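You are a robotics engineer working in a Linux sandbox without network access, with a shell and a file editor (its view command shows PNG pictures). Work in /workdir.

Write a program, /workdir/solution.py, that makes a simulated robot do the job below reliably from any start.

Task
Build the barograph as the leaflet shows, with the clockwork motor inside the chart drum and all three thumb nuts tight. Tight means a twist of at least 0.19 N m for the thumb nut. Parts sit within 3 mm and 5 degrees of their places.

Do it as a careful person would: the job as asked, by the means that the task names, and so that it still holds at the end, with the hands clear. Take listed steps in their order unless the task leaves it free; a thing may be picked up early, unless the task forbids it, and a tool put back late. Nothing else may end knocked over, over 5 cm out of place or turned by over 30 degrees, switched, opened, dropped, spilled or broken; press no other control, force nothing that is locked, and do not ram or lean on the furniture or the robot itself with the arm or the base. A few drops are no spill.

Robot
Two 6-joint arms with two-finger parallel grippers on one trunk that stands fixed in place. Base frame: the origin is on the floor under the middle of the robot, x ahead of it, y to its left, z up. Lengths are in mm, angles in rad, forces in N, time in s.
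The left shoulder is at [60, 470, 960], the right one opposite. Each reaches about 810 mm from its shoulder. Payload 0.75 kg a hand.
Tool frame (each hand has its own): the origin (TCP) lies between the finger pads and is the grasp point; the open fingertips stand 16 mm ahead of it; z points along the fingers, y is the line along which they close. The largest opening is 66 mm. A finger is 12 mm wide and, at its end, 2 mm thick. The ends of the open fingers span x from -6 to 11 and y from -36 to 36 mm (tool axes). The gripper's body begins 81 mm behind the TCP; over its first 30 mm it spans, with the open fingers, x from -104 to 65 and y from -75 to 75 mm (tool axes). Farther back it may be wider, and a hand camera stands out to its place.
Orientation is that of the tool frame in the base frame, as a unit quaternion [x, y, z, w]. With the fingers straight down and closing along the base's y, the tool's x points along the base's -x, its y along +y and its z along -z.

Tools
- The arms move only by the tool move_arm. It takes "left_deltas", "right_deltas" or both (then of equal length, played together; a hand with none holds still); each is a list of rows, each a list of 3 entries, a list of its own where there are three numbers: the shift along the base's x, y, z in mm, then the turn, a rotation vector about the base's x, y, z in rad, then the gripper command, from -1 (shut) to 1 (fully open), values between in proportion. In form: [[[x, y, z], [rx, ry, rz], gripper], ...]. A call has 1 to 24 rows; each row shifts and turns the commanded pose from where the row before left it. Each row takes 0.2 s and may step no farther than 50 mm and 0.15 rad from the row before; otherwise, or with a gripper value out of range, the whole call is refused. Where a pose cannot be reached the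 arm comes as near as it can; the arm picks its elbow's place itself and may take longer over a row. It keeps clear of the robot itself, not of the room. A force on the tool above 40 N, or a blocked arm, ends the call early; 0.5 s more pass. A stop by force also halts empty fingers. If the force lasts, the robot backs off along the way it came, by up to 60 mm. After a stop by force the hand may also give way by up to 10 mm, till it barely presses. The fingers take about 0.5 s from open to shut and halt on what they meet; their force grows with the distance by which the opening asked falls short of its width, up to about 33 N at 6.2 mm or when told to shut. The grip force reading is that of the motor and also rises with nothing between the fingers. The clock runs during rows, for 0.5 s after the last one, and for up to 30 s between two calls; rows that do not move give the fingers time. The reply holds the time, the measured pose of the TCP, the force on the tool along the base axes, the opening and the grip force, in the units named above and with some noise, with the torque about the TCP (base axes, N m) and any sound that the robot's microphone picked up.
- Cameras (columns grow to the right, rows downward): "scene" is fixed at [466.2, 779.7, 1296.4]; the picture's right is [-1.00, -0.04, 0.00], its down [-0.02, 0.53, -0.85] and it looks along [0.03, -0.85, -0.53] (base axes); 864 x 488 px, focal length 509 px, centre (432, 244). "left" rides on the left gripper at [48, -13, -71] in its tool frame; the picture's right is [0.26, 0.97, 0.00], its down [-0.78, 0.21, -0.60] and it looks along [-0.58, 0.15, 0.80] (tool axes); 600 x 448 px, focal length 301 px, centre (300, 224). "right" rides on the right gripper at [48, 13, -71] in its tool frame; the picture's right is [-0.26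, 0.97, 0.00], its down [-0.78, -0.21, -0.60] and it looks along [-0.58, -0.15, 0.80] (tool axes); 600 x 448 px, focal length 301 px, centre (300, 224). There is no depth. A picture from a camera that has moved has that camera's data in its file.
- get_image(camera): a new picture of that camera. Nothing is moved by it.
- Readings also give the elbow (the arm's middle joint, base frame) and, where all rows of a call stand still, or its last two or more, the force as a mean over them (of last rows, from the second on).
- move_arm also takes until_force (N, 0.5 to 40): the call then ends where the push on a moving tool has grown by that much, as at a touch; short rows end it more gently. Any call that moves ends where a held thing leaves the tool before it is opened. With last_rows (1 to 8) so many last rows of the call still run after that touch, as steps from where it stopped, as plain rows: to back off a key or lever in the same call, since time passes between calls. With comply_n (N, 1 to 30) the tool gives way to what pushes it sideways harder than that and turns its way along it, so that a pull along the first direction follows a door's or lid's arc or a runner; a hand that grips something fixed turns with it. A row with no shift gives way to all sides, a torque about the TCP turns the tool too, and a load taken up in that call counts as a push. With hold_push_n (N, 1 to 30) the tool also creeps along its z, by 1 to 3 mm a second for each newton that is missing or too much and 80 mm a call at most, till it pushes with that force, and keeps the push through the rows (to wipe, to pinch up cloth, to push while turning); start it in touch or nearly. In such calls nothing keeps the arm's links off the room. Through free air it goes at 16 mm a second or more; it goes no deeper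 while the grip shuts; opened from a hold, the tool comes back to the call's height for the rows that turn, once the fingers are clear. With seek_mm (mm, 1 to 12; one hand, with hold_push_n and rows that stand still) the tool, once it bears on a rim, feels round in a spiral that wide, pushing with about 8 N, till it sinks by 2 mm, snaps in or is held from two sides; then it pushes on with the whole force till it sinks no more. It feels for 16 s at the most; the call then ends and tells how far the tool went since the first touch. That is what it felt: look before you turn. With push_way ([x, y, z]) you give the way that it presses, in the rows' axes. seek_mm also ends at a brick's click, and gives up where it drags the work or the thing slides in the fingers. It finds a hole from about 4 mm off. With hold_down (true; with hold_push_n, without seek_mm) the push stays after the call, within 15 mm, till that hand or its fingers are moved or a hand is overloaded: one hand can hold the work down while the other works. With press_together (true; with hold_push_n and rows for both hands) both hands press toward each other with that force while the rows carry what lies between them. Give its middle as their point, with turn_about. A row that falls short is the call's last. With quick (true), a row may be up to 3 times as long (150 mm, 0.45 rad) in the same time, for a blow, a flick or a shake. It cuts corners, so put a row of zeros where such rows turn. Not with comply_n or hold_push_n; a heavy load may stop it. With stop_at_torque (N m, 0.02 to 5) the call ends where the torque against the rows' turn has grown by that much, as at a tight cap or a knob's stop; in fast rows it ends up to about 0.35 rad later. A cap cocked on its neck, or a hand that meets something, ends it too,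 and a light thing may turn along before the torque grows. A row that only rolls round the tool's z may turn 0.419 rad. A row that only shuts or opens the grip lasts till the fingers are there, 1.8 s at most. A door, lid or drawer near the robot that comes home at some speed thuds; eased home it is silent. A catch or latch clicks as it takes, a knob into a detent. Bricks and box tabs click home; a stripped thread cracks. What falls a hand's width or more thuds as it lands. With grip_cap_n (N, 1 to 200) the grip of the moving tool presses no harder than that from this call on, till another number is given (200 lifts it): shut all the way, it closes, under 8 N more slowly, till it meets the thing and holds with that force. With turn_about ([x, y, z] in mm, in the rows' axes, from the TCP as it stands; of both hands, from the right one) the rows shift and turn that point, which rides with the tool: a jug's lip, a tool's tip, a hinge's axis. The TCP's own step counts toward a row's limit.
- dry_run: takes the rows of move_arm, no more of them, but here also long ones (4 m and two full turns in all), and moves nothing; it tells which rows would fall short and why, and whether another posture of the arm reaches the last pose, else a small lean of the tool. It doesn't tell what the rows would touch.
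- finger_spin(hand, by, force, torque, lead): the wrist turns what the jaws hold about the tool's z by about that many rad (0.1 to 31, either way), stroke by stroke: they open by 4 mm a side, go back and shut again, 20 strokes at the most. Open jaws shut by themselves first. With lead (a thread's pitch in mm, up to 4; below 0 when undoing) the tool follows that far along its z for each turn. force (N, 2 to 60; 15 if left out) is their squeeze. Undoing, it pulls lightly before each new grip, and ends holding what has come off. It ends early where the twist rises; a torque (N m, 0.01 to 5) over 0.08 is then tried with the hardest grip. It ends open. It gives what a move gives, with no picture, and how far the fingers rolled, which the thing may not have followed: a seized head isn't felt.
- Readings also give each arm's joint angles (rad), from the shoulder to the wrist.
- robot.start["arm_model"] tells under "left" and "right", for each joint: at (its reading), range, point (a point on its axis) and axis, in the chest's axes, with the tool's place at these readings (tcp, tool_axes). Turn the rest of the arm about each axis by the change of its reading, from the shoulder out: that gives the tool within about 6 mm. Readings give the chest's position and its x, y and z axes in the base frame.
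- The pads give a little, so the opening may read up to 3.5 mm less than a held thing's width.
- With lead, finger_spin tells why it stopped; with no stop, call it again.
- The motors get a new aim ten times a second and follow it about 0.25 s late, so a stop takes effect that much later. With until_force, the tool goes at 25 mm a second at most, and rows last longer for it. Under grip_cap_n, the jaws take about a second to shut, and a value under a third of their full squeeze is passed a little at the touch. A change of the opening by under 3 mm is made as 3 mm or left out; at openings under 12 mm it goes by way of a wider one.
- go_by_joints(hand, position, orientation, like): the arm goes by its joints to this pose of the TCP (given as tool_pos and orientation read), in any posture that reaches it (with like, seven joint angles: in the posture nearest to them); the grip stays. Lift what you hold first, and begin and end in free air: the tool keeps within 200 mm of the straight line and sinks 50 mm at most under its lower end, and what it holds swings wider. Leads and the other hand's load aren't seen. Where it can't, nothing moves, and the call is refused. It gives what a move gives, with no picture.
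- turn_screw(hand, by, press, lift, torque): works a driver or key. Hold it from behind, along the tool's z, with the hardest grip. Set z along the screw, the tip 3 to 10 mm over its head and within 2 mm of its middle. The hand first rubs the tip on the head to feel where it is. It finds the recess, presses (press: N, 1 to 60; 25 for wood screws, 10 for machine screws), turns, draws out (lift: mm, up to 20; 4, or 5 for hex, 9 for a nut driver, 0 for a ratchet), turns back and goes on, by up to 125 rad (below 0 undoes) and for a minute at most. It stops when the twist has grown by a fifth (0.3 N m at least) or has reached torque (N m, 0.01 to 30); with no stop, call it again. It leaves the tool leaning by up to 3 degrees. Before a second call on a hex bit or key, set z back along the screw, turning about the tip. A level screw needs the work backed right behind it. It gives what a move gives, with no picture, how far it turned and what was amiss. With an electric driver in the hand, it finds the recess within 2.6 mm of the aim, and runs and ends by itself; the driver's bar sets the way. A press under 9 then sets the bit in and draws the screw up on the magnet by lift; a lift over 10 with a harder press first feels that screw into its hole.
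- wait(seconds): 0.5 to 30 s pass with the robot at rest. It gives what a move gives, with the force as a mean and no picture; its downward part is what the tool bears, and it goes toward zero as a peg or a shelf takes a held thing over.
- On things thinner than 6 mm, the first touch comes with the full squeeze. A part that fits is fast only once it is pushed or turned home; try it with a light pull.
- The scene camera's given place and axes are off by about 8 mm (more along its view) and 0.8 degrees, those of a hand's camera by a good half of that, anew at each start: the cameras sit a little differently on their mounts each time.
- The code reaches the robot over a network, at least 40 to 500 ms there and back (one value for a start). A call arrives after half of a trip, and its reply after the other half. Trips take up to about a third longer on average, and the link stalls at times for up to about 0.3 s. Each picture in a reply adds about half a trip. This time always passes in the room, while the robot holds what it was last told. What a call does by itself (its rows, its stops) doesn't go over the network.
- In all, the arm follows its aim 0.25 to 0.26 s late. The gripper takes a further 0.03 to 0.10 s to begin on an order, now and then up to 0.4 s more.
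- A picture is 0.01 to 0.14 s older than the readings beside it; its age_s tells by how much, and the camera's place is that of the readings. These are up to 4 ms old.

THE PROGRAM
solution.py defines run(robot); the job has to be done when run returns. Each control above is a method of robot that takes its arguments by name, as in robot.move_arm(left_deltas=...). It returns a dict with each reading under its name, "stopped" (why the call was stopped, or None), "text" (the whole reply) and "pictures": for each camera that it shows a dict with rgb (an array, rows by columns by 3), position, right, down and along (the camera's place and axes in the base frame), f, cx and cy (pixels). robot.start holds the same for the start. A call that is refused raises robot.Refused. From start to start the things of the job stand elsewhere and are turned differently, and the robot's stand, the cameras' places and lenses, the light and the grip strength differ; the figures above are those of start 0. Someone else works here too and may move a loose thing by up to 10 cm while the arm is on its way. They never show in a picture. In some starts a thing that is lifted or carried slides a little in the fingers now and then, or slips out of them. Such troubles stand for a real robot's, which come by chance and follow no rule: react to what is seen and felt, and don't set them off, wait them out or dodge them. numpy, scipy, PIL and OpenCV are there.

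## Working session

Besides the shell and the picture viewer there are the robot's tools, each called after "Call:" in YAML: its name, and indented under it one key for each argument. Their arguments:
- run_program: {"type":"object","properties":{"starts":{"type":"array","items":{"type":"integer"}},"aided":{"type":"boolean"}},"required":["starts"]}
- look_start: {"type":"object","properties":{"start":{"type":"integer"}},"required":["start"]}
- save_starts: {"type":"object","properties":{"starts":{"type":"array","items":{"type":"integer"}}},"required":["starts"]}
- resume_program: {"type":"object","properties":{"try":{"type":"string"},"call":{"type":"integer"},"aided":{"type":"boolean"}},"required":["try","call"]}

Start 0 reads:
t: 0.0
left_tool_pos: [318.7, 155.2, 1029.3]
left_orientation: [0.001, 1.0, 0.006, -0.004]
left_wrist_force: [-0.4, 0.0, 0.6]
left_moment: [0.02, -0.01, 0.0]
left_grip_width: 65.9
left_finger_force: 0.1
left_joint angles: [0.883, 0.175, 0.0, 1.45, 0.0, 1.531, 0.881]
left_elbow: [129.7, 384.0, 1245.0]
right_tool_pos: [334.1, -117.2, 1033.4]
right_orientation: [0.0, 1.0, -0.006, -0.004]
right_wrist_force: [0.3, -0.5, 0.5]
right_moment: [0.01, -0.02, -0.02]
right_grip_width: 65.9
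right_finger_force: 0.1
right_joint angles: [0.911, 0.316, 0.0, 1.234, -0.002, 1.607, 0.909]
right_elbow: [152.0, -352.0, 1227.0]
chest position: [-0.0, -0.0, 960.1]
chest axes: [[1.0, -0.0004, 0.0], [0.0004, 1.0, 0.0], [0.0, 0.0, 1.0]]
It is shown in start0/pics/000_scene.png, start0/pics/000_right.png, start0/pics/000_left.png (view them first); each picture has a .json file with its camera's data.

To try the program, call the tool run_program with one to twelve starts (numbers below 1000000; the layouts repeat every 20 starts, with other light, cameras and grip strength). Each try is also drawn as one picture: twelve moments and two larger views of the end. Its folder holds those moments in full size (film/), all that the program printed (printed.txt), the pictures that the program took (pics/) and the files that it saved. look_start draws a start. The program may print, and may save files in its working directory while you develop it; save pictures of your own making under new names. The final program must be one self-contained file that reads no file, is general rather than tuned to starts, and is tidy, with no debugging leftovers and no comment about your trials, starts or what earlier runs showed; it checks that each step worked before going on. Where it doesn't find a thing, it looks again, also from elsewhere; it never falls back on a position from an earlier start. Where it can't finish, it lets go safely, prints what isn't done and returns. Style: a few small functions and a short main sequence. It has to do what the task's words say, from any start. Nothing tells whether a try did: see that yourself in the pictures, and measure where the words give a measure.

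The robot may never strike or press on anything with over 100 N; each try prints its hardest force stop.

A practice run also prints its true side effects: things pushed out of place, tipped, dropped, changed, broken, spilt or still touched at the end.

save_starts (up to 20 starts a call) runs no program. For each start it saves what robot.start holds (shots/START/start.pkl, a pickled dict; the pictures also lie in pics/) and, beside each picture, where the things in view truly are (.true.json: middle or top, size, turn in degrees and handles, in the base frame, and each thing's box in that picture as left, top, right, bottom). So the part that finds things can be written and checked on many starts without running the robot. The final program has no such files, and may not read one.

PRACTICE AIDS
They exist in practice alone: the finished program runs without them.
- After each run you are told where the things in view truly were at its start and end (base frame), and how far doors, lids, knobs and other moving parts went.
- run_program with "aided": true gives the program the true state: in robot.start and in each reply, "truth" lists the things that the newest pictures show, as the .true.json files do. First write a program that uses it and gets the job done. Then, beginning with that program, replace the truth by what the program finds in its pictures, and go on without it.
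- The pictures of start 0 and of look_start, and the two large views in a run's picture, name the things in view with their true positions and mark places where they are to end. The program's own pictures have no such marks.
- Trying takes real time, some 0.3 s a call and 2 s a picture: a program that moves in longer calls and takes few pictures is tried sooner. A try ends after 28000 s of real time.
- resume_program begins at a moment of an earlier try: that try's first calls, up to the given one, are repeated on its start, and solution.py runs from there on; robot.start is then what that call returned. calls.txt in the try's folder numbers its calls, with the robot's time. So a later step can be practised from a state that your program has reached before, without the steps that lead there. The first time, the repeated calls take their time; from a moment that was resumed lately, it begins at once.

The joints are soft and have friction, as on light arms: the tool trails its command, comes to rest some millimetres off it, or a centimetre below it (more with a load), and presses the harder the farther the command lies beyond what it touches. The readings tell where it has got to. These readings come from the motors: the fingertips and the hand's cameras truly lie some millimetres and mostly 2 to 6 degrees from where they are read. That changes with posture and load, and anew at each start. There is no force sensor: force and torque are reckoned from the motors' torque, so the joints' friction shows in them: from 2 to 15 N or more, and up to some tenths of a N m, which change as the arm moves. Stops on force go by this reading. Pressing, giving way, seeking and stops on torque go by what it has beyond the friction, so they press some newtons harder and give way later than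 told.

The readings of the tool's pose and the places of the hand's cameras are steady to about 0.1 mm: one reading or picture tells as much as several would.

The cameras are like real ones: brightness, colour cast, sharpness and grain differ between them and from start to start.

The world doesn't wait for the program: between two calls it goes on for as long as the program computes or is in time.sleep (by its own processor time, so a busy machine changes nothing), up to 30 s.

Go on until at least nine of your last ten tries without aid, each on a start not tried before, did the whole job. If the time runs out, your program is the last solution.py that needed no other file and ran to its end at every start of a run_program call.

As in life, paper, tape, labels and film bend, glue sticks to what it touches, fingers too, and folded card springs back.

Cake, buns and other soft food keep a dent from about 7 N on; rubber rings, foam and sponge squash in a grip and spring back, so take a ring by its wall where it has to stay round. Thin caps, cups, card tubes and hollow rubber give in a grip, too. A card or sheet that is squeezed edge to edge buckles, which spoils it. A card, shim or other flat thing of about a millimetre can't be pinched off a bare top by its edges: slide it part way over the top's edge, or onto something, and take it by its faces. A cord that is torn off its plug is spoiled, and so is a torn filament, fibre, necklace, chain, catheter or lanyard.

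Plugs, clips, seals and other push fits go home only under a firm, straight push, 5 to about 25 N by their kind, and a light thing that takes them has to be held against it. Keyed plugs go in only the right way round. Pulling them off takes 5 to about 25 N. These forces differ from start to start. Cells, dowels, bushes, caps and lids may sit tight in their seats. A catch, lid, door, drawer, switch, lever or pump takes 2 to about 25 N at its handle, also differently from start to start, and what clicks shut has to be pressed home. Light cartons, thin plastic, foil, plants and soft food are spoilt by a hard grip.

```bash
cd /workdir; ls -laR . | head -50; cat start0/pics/*.json; nproc; free -g
```

```text
.:
total 16
drwxr-xr-x  4 agent agent 4096 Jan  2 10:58 .
drwxr-xr-x 22 root  root  4096 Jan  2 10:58 ..
drwxr-xr-x  2 agent agent 4096 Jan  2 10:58 pics
drwxr-xr-x  3 agent agent 4096 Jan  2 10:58 start0

./pics:
total 8
drwxr-xr-x 2 agent agent 4096 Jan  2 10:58 .
drwxr-xr-x 4 agent agent 4096 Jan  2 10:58 ..

./start0:
total 12
drwxr-xr-x 3 agent agent 4096 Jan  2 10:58 .
drwxr-xr-x 4 agent agent 4096 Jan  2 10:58 ..
drwxr-xr-x 2 agent agent 4096 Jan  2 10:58 pics

./start0/pics:
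total 1504
drwxr-xr-x 2 agent agent   4096 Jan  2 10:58 .
drwxr-xr-x 3 agent agent   4096 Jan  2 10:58 ..
-rw-r--r-- 1 agent agent    193 Jan  1  1970 000_left.json
-rw-r--r-- 1 agent agent 426155 Jan  1  1970 000_left.png
-rw-r--r-- 1 agent agent    196 Jan  1  1970 000_right.json
-rw-r--r-- 1 agent agent 425983 Jan  1  1970 000_right.png
-rw-r--r-- 1 agent agent    197 Jan  1  1970 000_scene.json
-rw-r--r-- 1 agent agent 662579 Jan  1  1970 000_scene.png
{"position": [270.6, 142.1, 1100.6], "right": [-0.2544, 0.9671, 0.012], "down": [0.7809, 0.1981, 0.5923], "along": [0.5704, 0.16, -0.8056], "f": 301.0, "cx": 300.0, "cy": 224.0, "age_s": 0.094}{"position": [286.5, -104.1, 1104.0], "right": [0.2559, 0.9666, -0.0152], "down": [0.78, -0.1971, 0.594], "along": [0.5712, -0.1639, -0.8044], "f": 301.0, "cx": 300.0, "cy": 224.0, "age_s": 0.121}{"position": [466.2, 779.7, 1296.4], "right": [-0.9993, -0.0382, 0.0], "down": [-0.0202, 0.5279, -0.8491], "along": [0.0324, -0.8485, -0.5283], "f": 509.1, "cx": 432.0, "cy": 244.0, "age_s": 0.104}2
               total        used        free      shared  buff/cache   available
Mem:               3           0           3           0           0           3
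Swap:              0           0           0
```

View /workdir/start0/pics/000_scene.png

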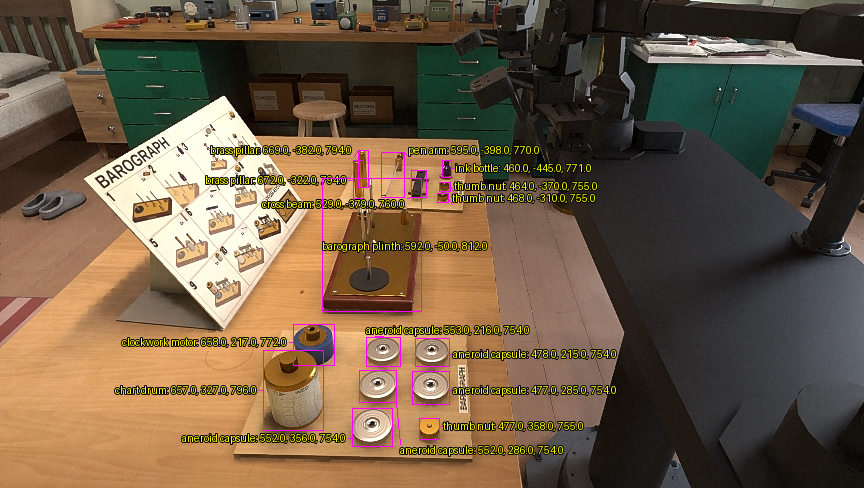

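View /workdir/start0/pics/000_right.png

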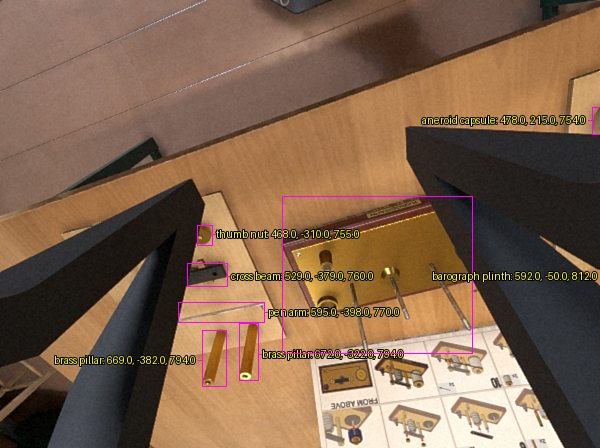

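View /workdir/start0/pics/000_left.png

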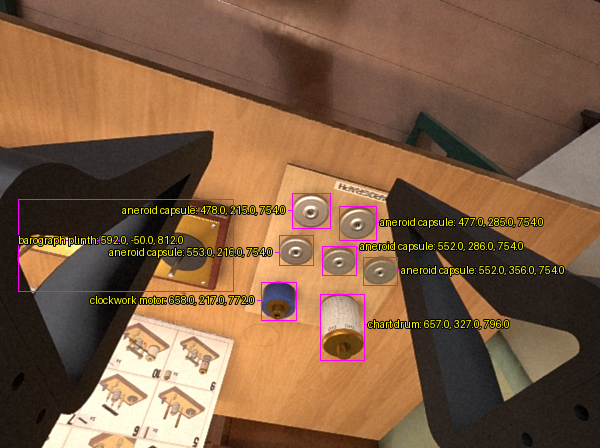

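Call:
save_starts:
  starts: [0,1,2,3,4,5,6,7,8,9,10,11,12,13,14,15,16,17,18,19]

```text
shots/0: start.pkl, pics/000_scene.true.json, pics/000_right.true.json, pics/000_left.true.json
shots/1: start.pkl, pics/000_scene.true.json, pics/000_right.true.json, pics/000_left.true.json
shots/2: start.pkl, pics/000_scene.true.json, pics/000_right.true.json, pics/000_left.true.json
shots/3: start.pkl, pics/000_scene.true.json, pics/000_right.true.json, pics/000_left.true.json
shots/4: start.pkl, pics/000_scene.true.json, pics/000_right.true.json, pics/000_left.true.json
shots/5: start.pkl, pics/000_scene.true.json, pics/000_right.true.json, pics/000_left.true.json
shots/6: start.pkl, pics/000_scene.true.json, pics/000_right.true.json, pics/000_left.true.json
shots/7: start.pkl, pics/000_scene.true.json, pics/000_right.true.json, pics/000_left.true.json
shots/8: start.pkl, pics/000_scene.true.json, pics/000_right.true.json, pics/000_left.true.json
shots/9: start.pkl, pics/000_scene.true.json, pics/000_right.true.json, pics/000_left.true.json
shots/10: start.pkl, pics/000_scene.true.json, pics/000_right.true.json, pics/000_left.true.json
shots/11: start.pkl, pics/000_scene.true.json, pics/000_right.true.json, pics/000_left.true.json
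shots/12: start.pkl, pics/000_scene.true.json, pics/000_right.true.json, pics/000_left.true.json
shots/13: start.pkl, pics/000_scene.true.json, pics/000_right.true.json, pics/000_left.true.json
shots/14: start.pkl, pics/000_scene.true.json, pics/000_right.true.json, pics/000_left.true.json
shots/15: start.pkl, pics/000_scene.true.json, pics/000_right.true.json, pics/000_left.true.json
shots/16: start.pkl, pics/000_scene.true.json, pics/000_right.true.json, pics/000_left.true.json
shots/17: start.pkl, pics/000_scene.true.json, pics/000_right.true.json, pics/000_left.true.json
shots/18: start.pkl, pics/000_scene.true.json, pics/000_right.true.json, pics/000_left.true.json
shots/19: start.pkl, pics/000_scene.true.json, pics/000_right.true.json, pics/000_left.true.json
```

Call:
look_start:
  start: 1

```text
t: 0.0
left_tool_pos: [321.2, 148.4, 1038.0]
left_orientation: [0.0, 1.0, 0.004, -0.003]
left_wrist_force: [0.6, 0.1, 0.9]
left_moment: [-0.05, -0.01, 0.02]
left_grip_width: 65.9
left_finger_force: 0.0
left_joint angles: [0.888, 0.194, 0.0, 1.395, 0.0, 1.564, 0.888]
left_elbow: [133.1, 379.9, 1243.1]
right_tool_pos: [275.2, -92.4, 1062.0]
right_orientation: [0.0, 1.0, -0.007, -0.004]
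right_wrist_force: [0.3, 1.0, -0.7]
right_moment: [0.01, 0.01, -0.01]
right_grip_width: 65.9
right_finger_force: 0.0
right_joint angles: [1.052, 0.278, 0.0, 1.196, 0.0, 1.686, 1.052]
right_elbow: [129.1, -349.0, 1231.9]
chest position: [0.1, -0.1, 960.0]
chest axes: [[1.0, -0.0004, 0.0], [0.0004, 1.0, 0.0], [0.0, 0.0, 1.0]]
pictures: runs/002_start1/pics/000_scene.png, runs/002_start1/pics/000_right.png, runs/002_start1/pics/000_left.png
```

```bash
cd /workdir; cat shots/0/pics/000_scene.true.json; echo; python3 -c "
import pickle
s=pickle.load(open('shots/0/start.pkl','rb'))
for k,v in s.items():
    if k=='pictures':
        for c,p in v.items(): print(c,{a:(b if a!='rgb' else b.shape) for a,b in p.items()})
    else: print(k,v)
"; python3 -c "import cv2,scipy,numpy,PIL,sys;print(cv2.__version__,scipy.__version__,numpy.__version__,PIL.__version__,sys.version)"; pip list 2>/dev/null
```

```text
{"time_s": 0.0, "things": [{"name": "aneroid capsule", "centre": [478.0, 215.0, 754.0], "size": [52.0, 52.0, 12.0], "yaw": -89.0, "tilt": 0, "foot_top_z": [748.0, 760.0], "box": [415, 338, 449, 366]}, {"name": "aneroid capsule", "centre": [477.0, 285.0, 754.0], "size": [52.0, 52.0, 12.0], "yaw": -89.0, "tilt": 0, "foot_top_z": [748.0, 760.0], "box": [412, 371, 449, 404]}, {"name": "aneroid capsule", "centre": [553.0, 216.0, 754.0], "size": [52.0, 52.0, 12.0], "yaw": -89.0, "tilt": 0, "foot_top_z": [748.0, 760.0], "box": [366, 337, 400, 366]}, {"name": "aneroid capsule", "centre": [552.0, 286.0, 754.0], "size": [52.0, 52.0, 12.0], "yaw": -89.0, "tilt": 0, "foot_top_z": [748.0, 760.0], "box": [359, 370, 396, 402]}, {"name": "aneroid capsule", "centre": [552.0, 356.0, 754.0], "size": [52.0, 52.0, 12.0], "yaw": -89.0, "tilt": 0, "foot_top_z": [748.0, 760.0], "box": [352, 408, 392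, 446]}, {"name": "brass pillar", "centre": [672.0, -322.0, 794.0], "size": [18.0, 18.0, 92.0], "yaw": -93.0, "tilt": 0, "foot_top_z": [748.0, 840.0], "box": [353, 160, 363, 198]}, {"name": "brass pillar", "centre": [669.0, -382.0, 794.0], "size": [18.0, 18.0, 92.0], "yaw": -93.0, "tilt": 0, "foot_top_z": [748.0, 840.0], "box": [358, 150, 368, 187]}, {"name": "cross beam", "centre": [529.0, -379.0, 760.0], "size": [144.0, 22.0, 8.0], "yaw": -93.0, "tilt": 0, "foot_top_z": [756.0, 764.0], "box": [411, 170, 426, 197]}, {"name": "clockwork motor", "centre": [658.0, 217.0, 772.0], "size": [58.0, 58.0, 48.0], "yaw": -89.0, "tilt": 0, "foot_top_z": [748.0, 796.0], "box": [293, 324, 334, 365]}, {"name": "chart drum", "centre": [657.0, 327.0, 796.0], "size": [66.0, 66.0, 97.0], "yaw": -89.0, "tilt": 0, "foot_top_z": [748.0, 845.0], "box": [263, 350, 323, 430]}, {"name": "pen arm", "centre": [595.0, -398.0, 770.0], "size": [254.0, 22.0, 29.0], "yaw": -93.0, "tilt": 0, "foot_top_z": [756.0, 785.0], "box": [381, 152, 404, 197]}, {"name": "ink bottle", "centre": [460.0, -445.0, 771.0], "size": [24.0, 24.0, 46.0], "yaw": -93.0, "tilt": 0, "foot_top_z": [748.0, 794.0], "box": [442, 160, 451, 177]}, {"name": "thumb nut", "centre": [468.0, -310.0, 755.0], "size": [26.0, 26.0, 14.0], "yaw": -93.0, "tilt": 0, "foot_top_z": [748.0, 762.0], "box": [437, 193, 448, 202]}, {"name": "thumb nut", "centre": [464.0, -370.0, 755.0], "size": [26.0, 26.0, 14.0], "yaw": -93.0, "tilt": 0, "foot_top_z": [748.0, 762.0], "box": [439, 182, 450, 191]}, {"name": "thumb nut", "centre": [477.0, 358.0, 755.0], "size": [26.0, 26.0, 14.0], "yaw": -89.0, "tilt": 0, "foot_top_z": [748.0, 762.0], "box": [419, 418, 439, 439]}, {"name": "barograph plinth", "centre": [592.0, -50.0, 812.0], "size": [320.0, 156.0, 144.0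], "yaw": -90.0, "tilt": 0, "foot_top_z": [740.0, 884.0], "box": [322, 178, 421, 311]}]}
stopped None
text t: 0.0
left_tool_pos: [318.7, 155.2, 1029.3]
left_orientation: [0.001, 1.0, 0.006, -0.004]
left_wrist_force: [-0.4, 0.0, 0.6]
left_moment: [0.02, -0.01, 0.0]
left_grip_width: 65.9
left_finger_force: 0.1
left_joint angles: [0.883, 0.175, 0.0, 1.45, 0.0, 1.531, 0.881]
left_elbow: [129.7, 384.0, 1245.0]
right_tool_pos: [334.1, -117.2, 1033.4]
right_orientation: [0.0, 1.0, -0.006, -0.004]
right_wrist_force: [0.3, -0.5, 0.5]
right_moment: [0.01, -0.02, -0.02]
right_grip_width: 65.9
right_finger_force: 0.1
right_joint angles: [0.911, 0.316, 0.0, 1.234, -0.002, 1.607, 0.909]
right_elbow: [152.0, -352.0, 1227.0]
chest position: [-0.0, -0.0, 960.1]
chest axes: [[1.0, -0.0004, 0.0], [0.0004, 1.0, 0.0], [0.0, 0.0, 1.0]]
t 0.0
left_tool_pos [318.7, 155.2, 1029.3]
left_orientation [0.001, 1.0, 0.006, -0.004]
left_wrist_force [-0.4, 0.0, 0.6]
left_moment [0.02, -0.01, 0.0]
left_grip_width 65.9
left_finger_force 0.1
left_joint angles [0.883, 0.175, 0.0, 1.45, 0.0, 1.531, 0.881]
left_elbow [129.7, 384.0, 1245.0]
right_tool_pos [334.1, -117.2, 1033.4]
right_orientation [0.0, 1.0, -0.006, -0.004]
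right_wrist_force [0.3, -0.5, 0.5]
right_moment [0.01, -0.02, -0.02]
right_grip_width 65.9
right_finger_force 0.1
right_joint angles [0.911, 0.316, 0.0, 1.234, -0.002, 1.607, 0.909]
right_elbow [152.0, -352.0, 1227.0]
chest position [-0.0, -0.0, 960.1]
chest axes [[1.0, -0.0004, 0.0], [0.0004, 1.0, 0.0], [0.0, 0.0, 1.0]]
scene {'position': array([ 466.2,  779.7, 1296.4]), 'right': array([-0.9993, -0.0382,  0.    ]), 'down': array([-0.0202,  0.5279, -0.8491]), 'along': array([ 0.0324, -0.8485, -0.5283]), 'f': 509.1, 'cx': 432.0, 'cy': 244.0, 'age_s': 0.104, 'rgb': (488, 864, 3)}
right {'position': array([ 286.5, -104.1, 1104. ]), 'right': array([ 0.2559,  0.9666, -0.0152]), 'down': array([ 0.78  , -0.1971,  0.594 ]), 'along': array([ 0.5712, -0.1639, -0.8044]), 'f': 301.0, 'cx': 300.0, 'cy': 224.0, 'age_s': 0.121, 'rgb': (448, 600, 3)}
left {'position': array([ 270.6,  142.1, 1100.6]), 'right': array([-0.2544,  0.9671,  0.012 ]), 'down': array([0.7809, 0.1981, 0.5923]), 'along': array([ 0.5704,  0.16  , -0.8056]), 'f': 301.0, 'cx': 300.0, 'cy': 224.0, 'age_s': 0.094, 'rgb': (448, 600, 3)}
arm_model {'left': {'at': [0.88366, 0.17436, 0.0, 1.45037, -0.00017, 1.53153, 0.88174], 'range': [[-3.05433, 3.05433], [-1.81514, 1.22173], [0.0, 0.0], [0.03491, 3.10669], [-3.05433, 3.05433], [-1.8326, 2.19911], [-3.05433, 3.05433]], 'point': [[60.0, 470.0, -48.1], [60.0, 470.0, 0.0], [60.0, 470.0, 0.0], [130.2, 384.4, 285.1], [256.9, 230.1, 274.3], [320.2, 152.9, 268.9], [319.3, 154.1, 164.2]], 'axis': [[0.0, 0.0, -1.0], [0.773, 0.6343, 0.0], [0.0, 0.0, 0.0], [0.773, 0.6343, 0.0], [-0.6334, 0.7719, 0.0539], [0.7731, 0.6343, 0.0003], [0.0091, -0.0115, 0.9999]], 'slides': [False, False, False, False, False, False, False], 'tcp': [318.5, 155.2, 69.2], 'tool_axes': [[-1.0, 0.001, 0.0083],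 [0.0011, 0.9999, 0.0115], [-0.0083, 0.0115, -0.9999]]}, 'right': {'at': [0.91071, 0.31625, 0.0, 1.23308, -0.00175, 1.60692, 0.90914], 'range': [[-3.05433, 3.05433], [-1.81514, 1.22173], [0.0, 0.0], [0.03491, 3.10669], [-3.05433, 3.05433], [-1.8326, 2.19911], [-3.05433, 3.05433]], 'point': [[60.0, -470.0, -48.0], [60.0, -470.0, 0.0], [60.0, -470.0, 0.0], [151.9, -351.6, 266.6], [274.6, -193.6, 270.9], [335.9, -114.7, 273.0], [335.1, -116.0, 168.3]], 'axis': [[0.0, 0.0, 1.0], [-0.7899, 0.6132, 0.0], [0.0, 0.0, 0.0], [-0.7899, 0.6132, 0.0], [0.6131, 0.7897, 0.0214], [-0.7899, 0.6133, -0.0017], [-0.0077, -0.0127, -0.9999]], 'slides': [False, False, False, False, False, False, False], 'tcp': [334.4, -117.2, 73.3], 'tool_axes': [[-1.0, -0.0006, 0.007], [-0.0007, 0.9999, -0.0127], [-0.0069, -0.0127, -0.9999]]}}
4.12.0 1.16.1 2.3.5 12.3.0 3.13.15 (main, Aug  5 2026, 12:25:43) [GCC 15.3.0]
```

View /workdir/runs/002_start1/pics/000_scene.png

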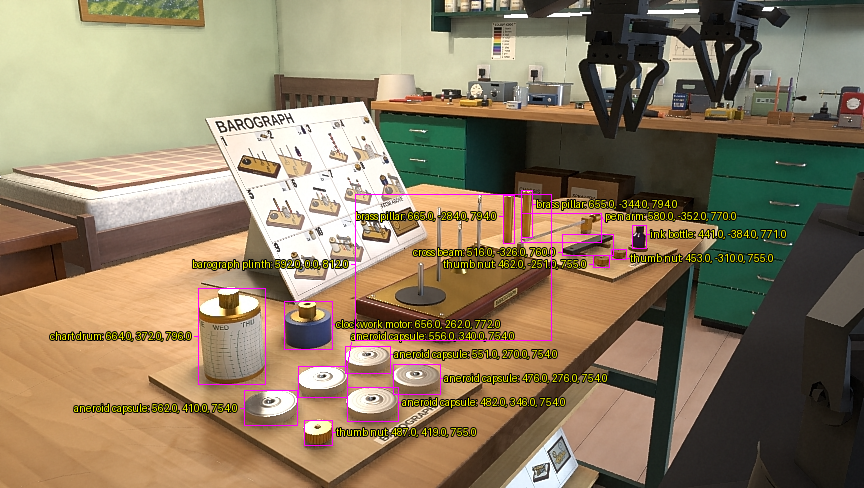

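```bash
cd /workdir; cat > /tmp/a.py <<'E'
import pickle,json,numpy as np,cv2
ims=[]
for i in range(20):
    s=pickle.load(open(f'shots/{i}/start.pkl','rb'))
    th={}
    for c in ['scene','left','right']:
        for t in json.load(open(f'shots/{i}/pics/000_{c}.true.json'))['things']:
            th[(t['name'],tuple(t['centre']))]=t
    sc=s['pictures']['scene'] if 'pictures' in s else s['scene']
    print(i,'cam',sc['position'],sc['along'],sc['f'], 'L',s['left_tool_pos'],'R',s['right_tool_pos'], s['pictures']['left']['f'],s['pictures']['right']['f'], s['chest position'])
    d={}
    for (n,c),t in th.items(): d.setdefault(n,[]).append((*[int(x) for x in c],int(t['yaw'])))
    if i<20:
        for n in d: print('    ',n,d[n])
    ims.append(cv2.resize(sc['rgb'],(576,325),interpolation=cv2.INTER_AREA))
for k in range(2):
    m=np.vstack([np.hstack((ims[k*12:k*12+12]+[ims[0]*0]*4)[r*3:r*3+3]) for r in range(4)])
    cv2.imwrite(f'/tmp/m{k}.png',m[...,::-1])
E
python3 /tmp/a.py > /tmp/o.txt; grep -E "cam|plinth" /tmp/o.txt; head -60 /tmp/o.txt
```

```text
0 cam [ 466.2  779.7 1296.4] [ 0.0324 -0.8485 -0.5283] 509.1 L [318.7, 155.2, 1029.3] R [334.1, -117.2, 1033.4] 301.0 301.0 [-0.0, -0.0, 960.1]
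     barograph plinth [(592, -50, 812, -90)]
1 cam [  96.9  795.5 1098.8] [ 0.5496 -0.7866 -0.2814] 648.5 L [321.2, 148.4, 1038.0] R [275.2, -92.4, 1062.0] 301.0 301.0 [0.1, -0.1, 960.0]
     barograph plinth [(592, 0, 812, -90)]
2 cam [ 219.   805.5 1141.3] [ 0.3223 -0.8812 -0.3458] 601.8 L [367.6, 200.2, 1030.7] R [273.1, -96.3, 1079.4] 301.0 301.0 [-0.1, 0.1, 959.9]
3 cam [ 272.1 -931.  1176.5] [ 0.2729  0.8895 -0.3665] 632.2 L [322.7, 721.3, 1002.3] R [335.8, -112.1, 996.3] 301.0 301.0 [-0.0, -0.0, 960.0]
     barograph plinth [(592, -50, 812, -90)]
4 cam [ -85.3  978.5 1296.4] [ 0.5789 -0.7331 -0.357 ] 670.4 L [322.4, 724.0, 1070.0] R [274.0, -95.7, 1062.6] 301.0 301.0 [0.0, 0.0, 960.0]
     barograph plinth [(542, -50, 812, -90)]
5 cam [  58.5  684.5 1236.1] [ 0.5371 -0.718  -0.4427] 608.2 L [329.7, 130.6, 1056.3] R [337.9, -107.3, 1032.8] 301.0 301.0 [0.1, -0.0, 960.1]
     barograph plinth [(542, -50, 812, -90)]
6 cam [ 362.3  781.1 1237.2] [ 0.1255 -0.8783 -0.4613] 547.1 L [336.7, 111.4, 1039.8] R [274.3, -95.2, 1065.6] 301.0 301.0 [0.0, -0.2, 959.8]
     barograph plinth [(542, -50, 812, -90)]
7 cam [ 339.1  737.9 1264.2] [ 0.1315 -0.8607 -0.4919] 530.0 L [278.9, 79.4, 1058.0] R [384.9, -237.4, 984.3] 301.0 301.0 [0.1, -0.1, 959.9]
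     barograph plinth [(542, -100, 812, -90)]
8 cam [ 257.8 -943.9 1106.7] [ 0.2431  0.9263 -0.2878] 652.5 L [322.7, 147.0, 1017.9] R [271.5, -100.6, 1063.3] 301.0 301.0 [-0.1, -0.1, 960.2]
9 cam [ 225.6 -945.7 1059.9] [ 0.2756  0.9347 -0.2244] 670.4 L [316.7, 159.0, 1039.0] R [324.9, -141.9, 1007.7] 301.0 301.0 [-0.0, -0.0, 959.9]
     barograph plinth [(542, -50, 812, -90)]
10 cam [-137.6 1340.  1599.3] [ 0.4101 -0.7996 -0.4386] 670.4 L [328.9, 131.1, 1005.0] R [386.4, -158.4, 962.3] 301.0 301.0 [0.0, -0.1, 959.9]
     barograph plinth [(542, -50, 812, -90)]
11 cam [ 201.1 -980.6 1168.3] [ 0.29    0.8862 -0.3614] 624.2 L [331.8, 123.2, 985.0] R [263.5, -121.7, 1086.5] 301.0 301.0 [-0.0, 0.0, 960.0]
12 cam [ 295.4  798.5 1154.6] [ 0.2552 -0.8936 -0.3693] 582.9 L [265.8, 116.6, 1065.6] R [329.2, -130.4, 1056.7] 301.0 301.0 [-0.0, 0.1, 960.0]
     barograph plinth [(592, -50, 812, -90)]
13 cam [ 194.4  754.6 1224. ] [ 0.3349 -0.8324 -0.4415] 568.6 L [324.1, 143.5, 1016.9] R [327.5, -133.4, 1035.8] 301.0 301.0 [-0.0, 0.1, 960.2]
     barograph plinth [(542, -50, 812, -90)]
14 cam [ 302.1  799.3 1126.8] [ 0.1917 -0.9222 -0.3359] 592.8 L [367.0, 200.2, 991.9] R [332.3, -122.4, 1001.2] 301.0 301.0 [0.1, 0.1, 959.9]
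15 cam [ 131.1 -867.8 1187.1] [ 0.4196  0.829  -0.3698] 642.4 L [266.3, 116.6, 1073.8] R [268.5, -110.5, 1072.9] 301.0 301.0 [0.2, -0.0, 960.0]
16 cam [ 352.7  817.4 1122.4] [ 0.1101 -0.9365 -0.333 ] 589.1 L [262.0, 125.3, 1077.2] R [315.4, -161.4, 1068.0] 301.0 301.0 [-0.0, 0.0, 960.1]
     barograph plinth [(542, -50, 812, -90)]
17 cam [ 203.7 -786.9 1294.4] [ 0.3203  0.8123 -0.4874] 560.9 L [439.0, 303.5, 988.4] R [283.2, -63.8, 1062.5] 301.0 301.0 [0.0, 0.0, 960.1]
18 cam [ 514.5 -954.6 1138.4] [ 0.0789  0.9369 -0.3405] 607.1 L [325.8, 139.6, 1043.4] R [331.6, -123.8, 1016.1] 301.0 301.0 [0.1, 0.1, 960.1]
     barograph plinth [(592, -50, 812, -90)]
19 cam [  62.3  719.4 1160.1] [ 0.5417 -0.7601 -0.3589] 616.7 L [312.1, 168.1, 1048.7] R [335.9, -112.6, 1039.1] 301.0 301.0 [-0.0, -0.1, 960.0]
     barograph plinth [(542, -50, 812, -90)]
0 cam [ 466.2  779.7 1296.4] [ 0.0324 -0.8485 -0.5283] 509.1 L [318.7, 155.2, 1029.3] R [334.1, -117.2, 1033.4] 301.0 301.0 [-0.0, -0.0, 960.1]
     aneroid capsule [(478, 215, 754, -89), (477, 285, 754, -89), (553, 216, 754, -89), (552, 286, 754, -89), (552, 356, 754, -89)]
     brass pillar [(672, -322, 794, -93), (669, -382, 794, -93)]
     cross beam [(529, -379, 760, -93)]
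     clockwork motor [(658, 217, 772, -89)]
     chart drum [(657, 327, 796, -89)]
     pen arm [(595, -398, 770, -93)]
     ink bottle [(460, -445, 771, -93)]
     thumb nut [(468, -310, 755, -93), (464, -370, 755, -93), (477, 358, 755, -89)]
     barograph plinth [(592, -50, 812, -90)]
1 cam [  96.9  795.5 1098.8] [ 0.5496 -0.7866 -0.2814] 648.5 L [321.2, 148.4, 1038.0] R [275.2, -92.4, 1062.0] 301.0 301.0 [0.1, -0.1, 960.0]
     aneroid capsule [(476, 276, 754, -94), (482, 346, 754, -94), (551, 270, 754, -94), (556, 340, 754, -94), (562, 410, 754, -94)]
     brass pillar [(665, -284, 794, -99), (655, -344, 794, -99)]
     cross beam [(516, -326, 760, -99)]
     clockwork motor [(656, 262, 772, -94)]
     chart drum [(664, 372, 796, -94)]
     pen arm [(580, -352, 770, -99)]
     ink bottle [(441, -384, 771, -99)]
     thumb nut [(462, -251, 755, -99), (453, -310, 755, -99), (487, 419, 755, -94)]
     barograph plinth [(592, 0, 812, -90)]
2 cam [ 219.   805.5 1141.3] [ 0.3223 -0.8812 -0.3458] 601.8 L [367.6, 200.2, 1030.7] R [273.1, -96.3, 1079.4] 301.0 301.0 [-0.1, 0.1, 959.9]
     aneroid capsule [(438, 230, 754, -101), (451, 299, 754, -101), (512, 216, 754, -101), (525, 285, 754, -101), (538, 354, 754, -101)]
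     brass pillar [(627, -304, 794, -94), (623, -364, 794, -94)]
     cross beam [(483, -359, 760, -94)]
     clockwork motor [(615, 197, 772, -101)]
     chart drum [(635, 305, 796, -101)]
     pen arm [(549, -379, 770, -94)]
     ink bottle [(414, -425, 771, -94)]
     thumb nut [(423, -290, 755, -94), (419, -350, 755, -94), (464, 371, 755, -101)]
     barograph drum board [(543, 277, 752, -101)]
3 cam [ 272.1 -931.  1176.5] [ 0.2729  0.8895 -0.3665] 632.2 L [322.7, 721.3, 1002.3] R [335.8, -112.1, 996.3] 301.0 301.0 [-0.0, -0.0, 960.0]
     aneroid capsule [(479, 193, 754, -87), (475, 263, 754, -87), (554, 197, 754, -87), (550, 267, 754, -87), (546, 337, 754, -87)]
     brass pillar [(668, -312, 794, -95), (663, -372, 794, -95)]
     cross beam [(523, -364, 760, -95)]
     clockwork motor [(658, 202, 772, -87)]
     chart drum [(652, 312, 796, -87)]
     pen arm [(588, -385, 770, -95)]
     ink bottle [(452, -428, 771, -95)]
     thumb nut [(464, -294, 755, -95), (459, -354, 755, -95), (471, 336, 755, -87)]
     barograph plinth [(592, -50, 812, -90)]
4 cam [ -85.3  978.5 1296.4] [ 0.5789 -0.7331 -0.357 ] 670.4 L [322.4, 724.0, 1070.0] R [274.0, -95.7, 1062.6] 301.0 301.0 [0.0, 0.0, 960.0]
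     aneroid capsule [(454, 205, 754, -90), (454, 275, 754, -90), (529, 205, 754, -90), (529, 275, 754, -90), (529, 345, 754, -90)]
     brass pillar [(631, -309, 794, -91), (630, -369, 794, -91)]
     cross beam [(489, -371, 760, -91)]
     clockwork motor [(634, 205, 772, -90)]
     chart drum [(634, 315, 796, -90)]
     pen arm [(556, -387, 770, -91)]
     ink bottle [(423, -440, 771, -91)]
     thumb nut [(426, -305, 755, -91), (425, -365, 755, -91), (454, 348, 755, -90)]
     barograph plinth [(542, -50, 812, -90)]
5 cam [  58.5  684.5 1236.1] [ 0.5371 -0.718  -0.4427] 608.2 L [329.7, 130.6, 1056.3] R [337.9, -107.3, 1032.8] 301.0 301.0 [0.1, -0.0, 960.1]
     aneroid capsule [(446, 192, 754, -85), (440, 262, 754, -85), (521, 199, 754, -85), (515, 269, 754, -85), (509, 339, 754, -85)]
     brass pillar [(621, -304, 794, -95), (616, -364, 794, -95)]
     cross beam [(476, -358, 760, -95)]
     clockwork motor [(626, 208, 772, -85)]
     chart drum [(616, 318, 796, -85)]
     pen arm [(541, -378, 770, -95)]
     ink bottle [(405, -422, 771, -95)]
     thumb nut [(416, -288, 755, -95), (411, -347, 755, -95), (434, 335, 755, -85)]
     barograph plinth [(542, -50, 812, -90)]
```

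View /tmp/m0.png

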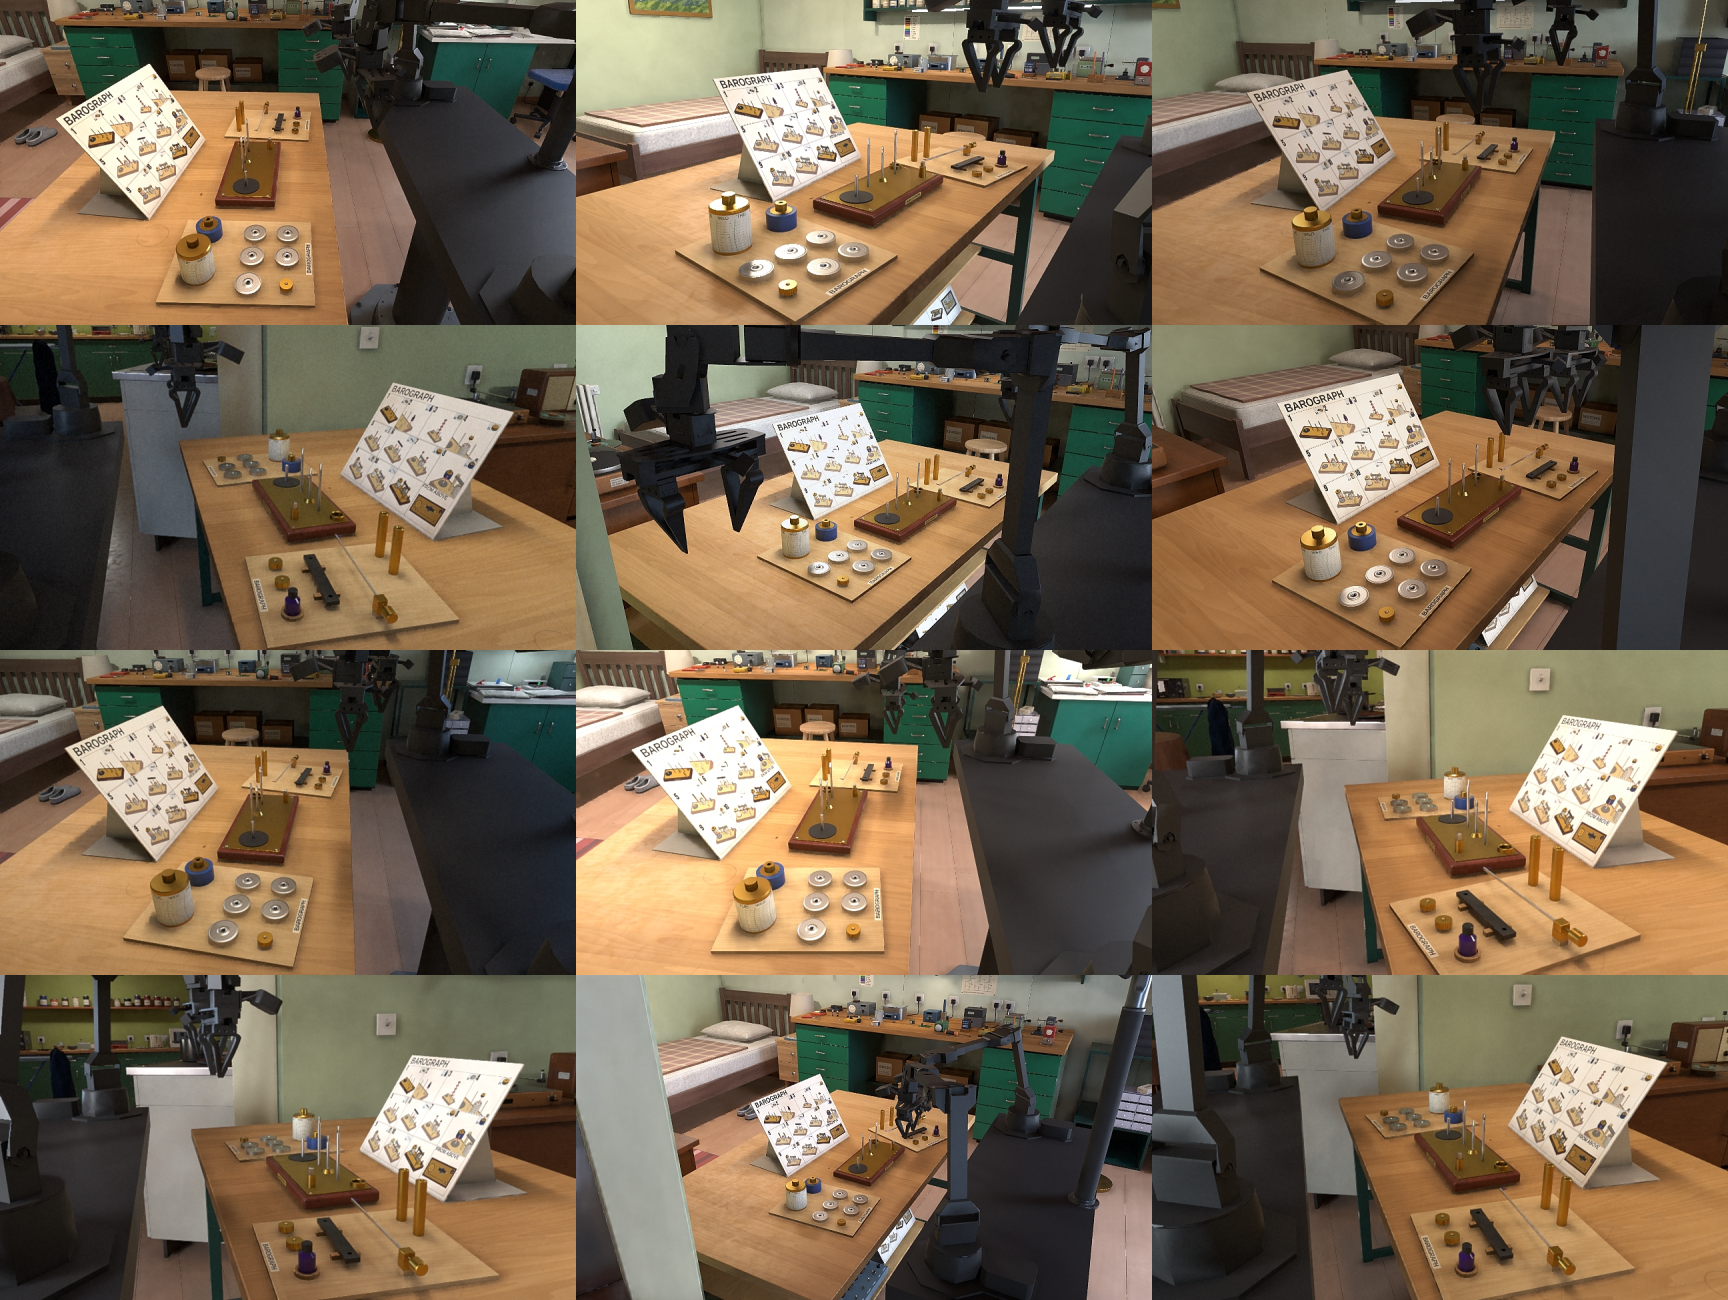

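```bash
cd /workdir; cat > /tmp/b.py <<'E'
import pickle,numpy as np
s=pickle.load(open('shots/0/start.pkl','rb'))
print(s.keys())
p=s['pictures']['scene']
def ray(u,v): 
    return p['along']+p['right']*(u-p['cx'])/p['f']+p['down']*(v-p['cy'])/p['f']
for u,v in [(222,329),(310,207)]:
    r=ray(u,v); print(p['position']+r*(745-p['position'][2])/r[2])
for (u,v),y in [((83,178),140),((224,96),-240)]:
    r=ray(u,v); print(p['position']+r*(y-p['position'][1])/r[1])
E
python3 /tmp/b.py; grep -A11 -E "^(7|8|9|10|11|12|13|14|15|16|17|18|19) cam" /tmp/o.txt | grep -E "cam|barograph|drum|ink" | cut -c1-100
```

```text
dict_keys(['stopped', 'text', 't', 'left_tool_pos', 'left_orientation', 'left_wrist_force', 'left_moment', 'left_grip_width', 'left_finger_force', 'left_joint angles', 'left_elbow', 'right_tool_pos', 'right_orientation', 'right_wrist_force', 'right_moment', 'right_grip_width', 'right_finger_force', 'right_joint angles', 'right_elbow', 'chest position', 'chest axes', 'pictures', 'arm_model'])
[829.29052617 166.96322701 745.        ]
[ 789.22270551 -257.55059835  745.        ]
[983.31900682 140.         996.05009529]
[ 927.84518571 -240.         1005.42694999]
7 cam [ 339.1  737.9 1264.2] [ 0.1315 -0.8607 -0.4919] 530.0 L [278.9, 79.4, 1058.0] R [384.9, -237.
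     chart drum [(598, 292, 796, -82)]
     ink bottle [(418, -486, 771, -92)]
     barograph plinth [(542, -100, 812, -90)]
8 cam [ 257.8 -943.9 1106.7] [ 0.2431  0.9263 -0.2878] 652.5 L [322.7, 147.0, 1017.9] R [271.5, -100
     chart drum [(635, 329, 796, -92)]
     ink bottle [(414, -457, 771, -80)]
     barograph drum board [(548, 287, 752, -92)]
9 cam [ 225.6 -945.7 1059.9] [ 0.2756  0.9347 -0.2244] 670.4 L [316.7, 159.0, 1039.0] R [324.9, -141
     chart drum [(635, 328, 796, -88)]
     ink bottle [(398, -432, 771, -93)]
     barograph plinth [(542, -50, 812, -90)]
10 cam [-137.6 1340.  1599.3] [ 0.4101 -0.7996 -0.4386] 670.4 L [328.9, 131.1, 1005.0] R [386.4, -15
     chart drum [(624, 333, 796, -86)]
     ink bottle [(402, -415, 771, -110)]
     barograph plinth [(542, -50, 812, -90)]
11 cam [ 201.1 -980.6 1168.3] [ 0.29    0.8862 -0.3614] 624.2 L [331.8, 123.2, 985.0] R [263.5, -121
     chart drum [(612, 283, 796, -85)]
     ink bottle [(396, -501, 771, -93)]
     barograph drum board [(532, 231, 752, -85)]
12 cam [ 295.4  798.5 1154.6] [ 0.2552 -0.8936 -0.3693] 582.9 L [265.8, 116.6, 1065.6] R [329.2, -13
     chart drum [(650, 322, 796, -90)]
     ink bottle [(461, -442, 771, -86)]
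     barograph plinth [(592, -50, 812, -90)]
13 cam [ 194.4  754.6 1224. ] [ 0.3349 -0.8324 -0.4415] 568.6 L [324.1, 143.5, 1016.9] R [327.5, -13
     chart drum [(613, 302, 796, -93)]
     ink bottle [(424, -464, 771, -83)]
     barograph plinth [(542, -50, 812, -90)]
14 cam [ 302.1  799.3 1126.8] [ 0.1917 -0.9222 -0.3359] 592.8 L [367.0, 200.2, 991.9] R [332.3, -122
     chart drum [(614, 304, 796, -90)]
     ink bottle [(420, -416, 771, -90)]
     barograph drum board [(529, 259, 752, -90)]
15 cam [ 131.1 -867.8 1187.1] [ 0.4196  0.829  -0.3698] 642.4 L [266.3, 116.6, 1073.8] R [268.5, -11
     chart drum [(652, 329, 796, -84)]
     ink bottle [(482, -457, 771, -84)]
16 cam [ 352.7  817.4 1122.4] [ 0.1101 -0.9365 -0.333 ] 589.1 L [262.0, 125.3, 1077.2] R [315.4, -16
     chart drum [(614, 308, 796, -93)]
     ink bottle [(432, -463, 771, -77)]
     barograph plinth [(542, -50, 812, -90)]
17 cam [ 203.7 -786.9 1294.4] [ 0.3203  0.8123 -0.4874] 560.9 L [439.0, 303.5, 988.4] R [283.2, -63.
     chart drum [(654, 360, 796, -89)]
     ink bottle [(446, -378, 771, -87)]
     barograph drum board [(571, 313, 752, -89)]
18 cam [ 514.5 -954.6 1138.4] [ 0.0789  0.9369 -0.3405] 607.1 L [325.8, 139.6, 1043.4] R [331.6, -12
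     chart drum [(640, 341, 796, -79)]
     ink bottle [(458, -422, 771, -95)]
     barograph plinth [(592, -50, 812, -90)]
19 cam [  62.3  719.4 1160.1] [ 0.5417 -0.7601 -0.3589] 616.7 L [312.1, 168.1, 1048.7] R [335.9, -11
     chart drum [(617, 306, 796, -95)]
     ink bottle [(423, -455, 771, -89)]
     barograph plinth [(542, -50, 812, -90)]
```

```bash
mkdir -p /workdir/dev; cd /workdir; cat > dev/base0.py <<'E'
import numpy as np, cv2, pickle
from scipy.spatial.transform import Rotation as Rot

def unit(v):
    v = np.asarray(v, float); return v / np.linalg.norm(v)

def tool_R(az, tilt, roll=0.0):
    """fingers lean by tilt toward azimuth az; roll about tool z"""
    base = np.diag([-1.0, 1, -1])
    return Rot.from_euler('z', az, degrees=True).as_matrix() @ Rot.from_euler('y', -tilt, degrees=True).as_matrix() @ base @ Rot.from_euler('z', roll, degrees=True).as_matrix()

class Arm:
    def __init__(s, robot, side):
        s.r, s.side = robot, side
        s.take(robot.start); s.p, s.R = s.mp.copy(), s.mR.copy(); s.g = 1.0
    def take(s, rep):
        s.rep = rep
        s.mp = np.array(rep[s.side + '_tool_pos'], float)
        s.mR = Rot.from_quat(rep[s.side + '_orientation']).as_matrix()
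        s.F = np.array(rep[s.side + '_wrist_force']); s.w = rep[s.side + '_grip_width']
    def go(s, p, R=None, g=None, step=40, rstep=0.12, **kw):
        R = s.R if R is None else R
        if g is not None: s.g = g
        d = np.array(p, float) - s.p; w = Rot.from_matrix(R @ s.R.T).as_rotvec()
        n = int(max(1, np.ceil(np.linalg.norm(d) / step), np.ceil(np.linalg.norm(w) / rstep)))
        rows = [[list(d / n), list(w / n), s.g]] * n
        while rows:
            rep = s.r.move_arm(**{s.side + '_deltas': rows[:24]}, **kw); rows = rows[24:]
        s.p, s.R = np.array(p, float), R
        s.take(rep)
        print(s.side, 'cmd', np.round(s.p, 1), 'err', np.round(s.mp - s.p, 1), 'rot', np.round(np.degrees(Rot.from_matrix(s.mR @ s.R.T).as_rotvec()), 1), 'F', s.F, 'w', s.w, rep['stopped'], 'q', rep[s.side + '_joint angles'], 't', rep['t'])
        return rep
E
cat dev/base0.py > solution.py; cat >> solution.py <<'E'
def run(robot):
    R = Arm(robot, 'right'); L = Arm(robot, 'left')
    rep = R.go([450,-150,1050], tool_R(20, 25)); print(rep['text']); print(rep.keys(), rep['pictures'].keys())
    log=[]
    for p, az, t in [([620,-100,1000],15,30),([720,-170,990],15,35),([700,-170,900],15,35),([690,-60,960],20,40),([690,-60,910],20,40)]:
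        R.go(p, tool_R(az, t)); rep=robot.get_image(camera='right'); log.append(rep)
    print(rep['text'])
    R.go([450,-250,1050], tool_R(20, 25))
    L.go([450,150,1050], tool_R(-20, 25))
    for p, az, t in [([720,110,990],-15,35),([720,110,900],-15,35),([690,0,990],-20,45),([690,0,920],-20,45)]:
        L.go(p, tool_R(az, t)); rep=robot.get_image(camera='left'); log.append(rep)
    L.go([450,250,1050], tool_R(-20, 25))
    pickle.dump(log, open('log.pkl','wb'))
E
```

```text
(no output)
```

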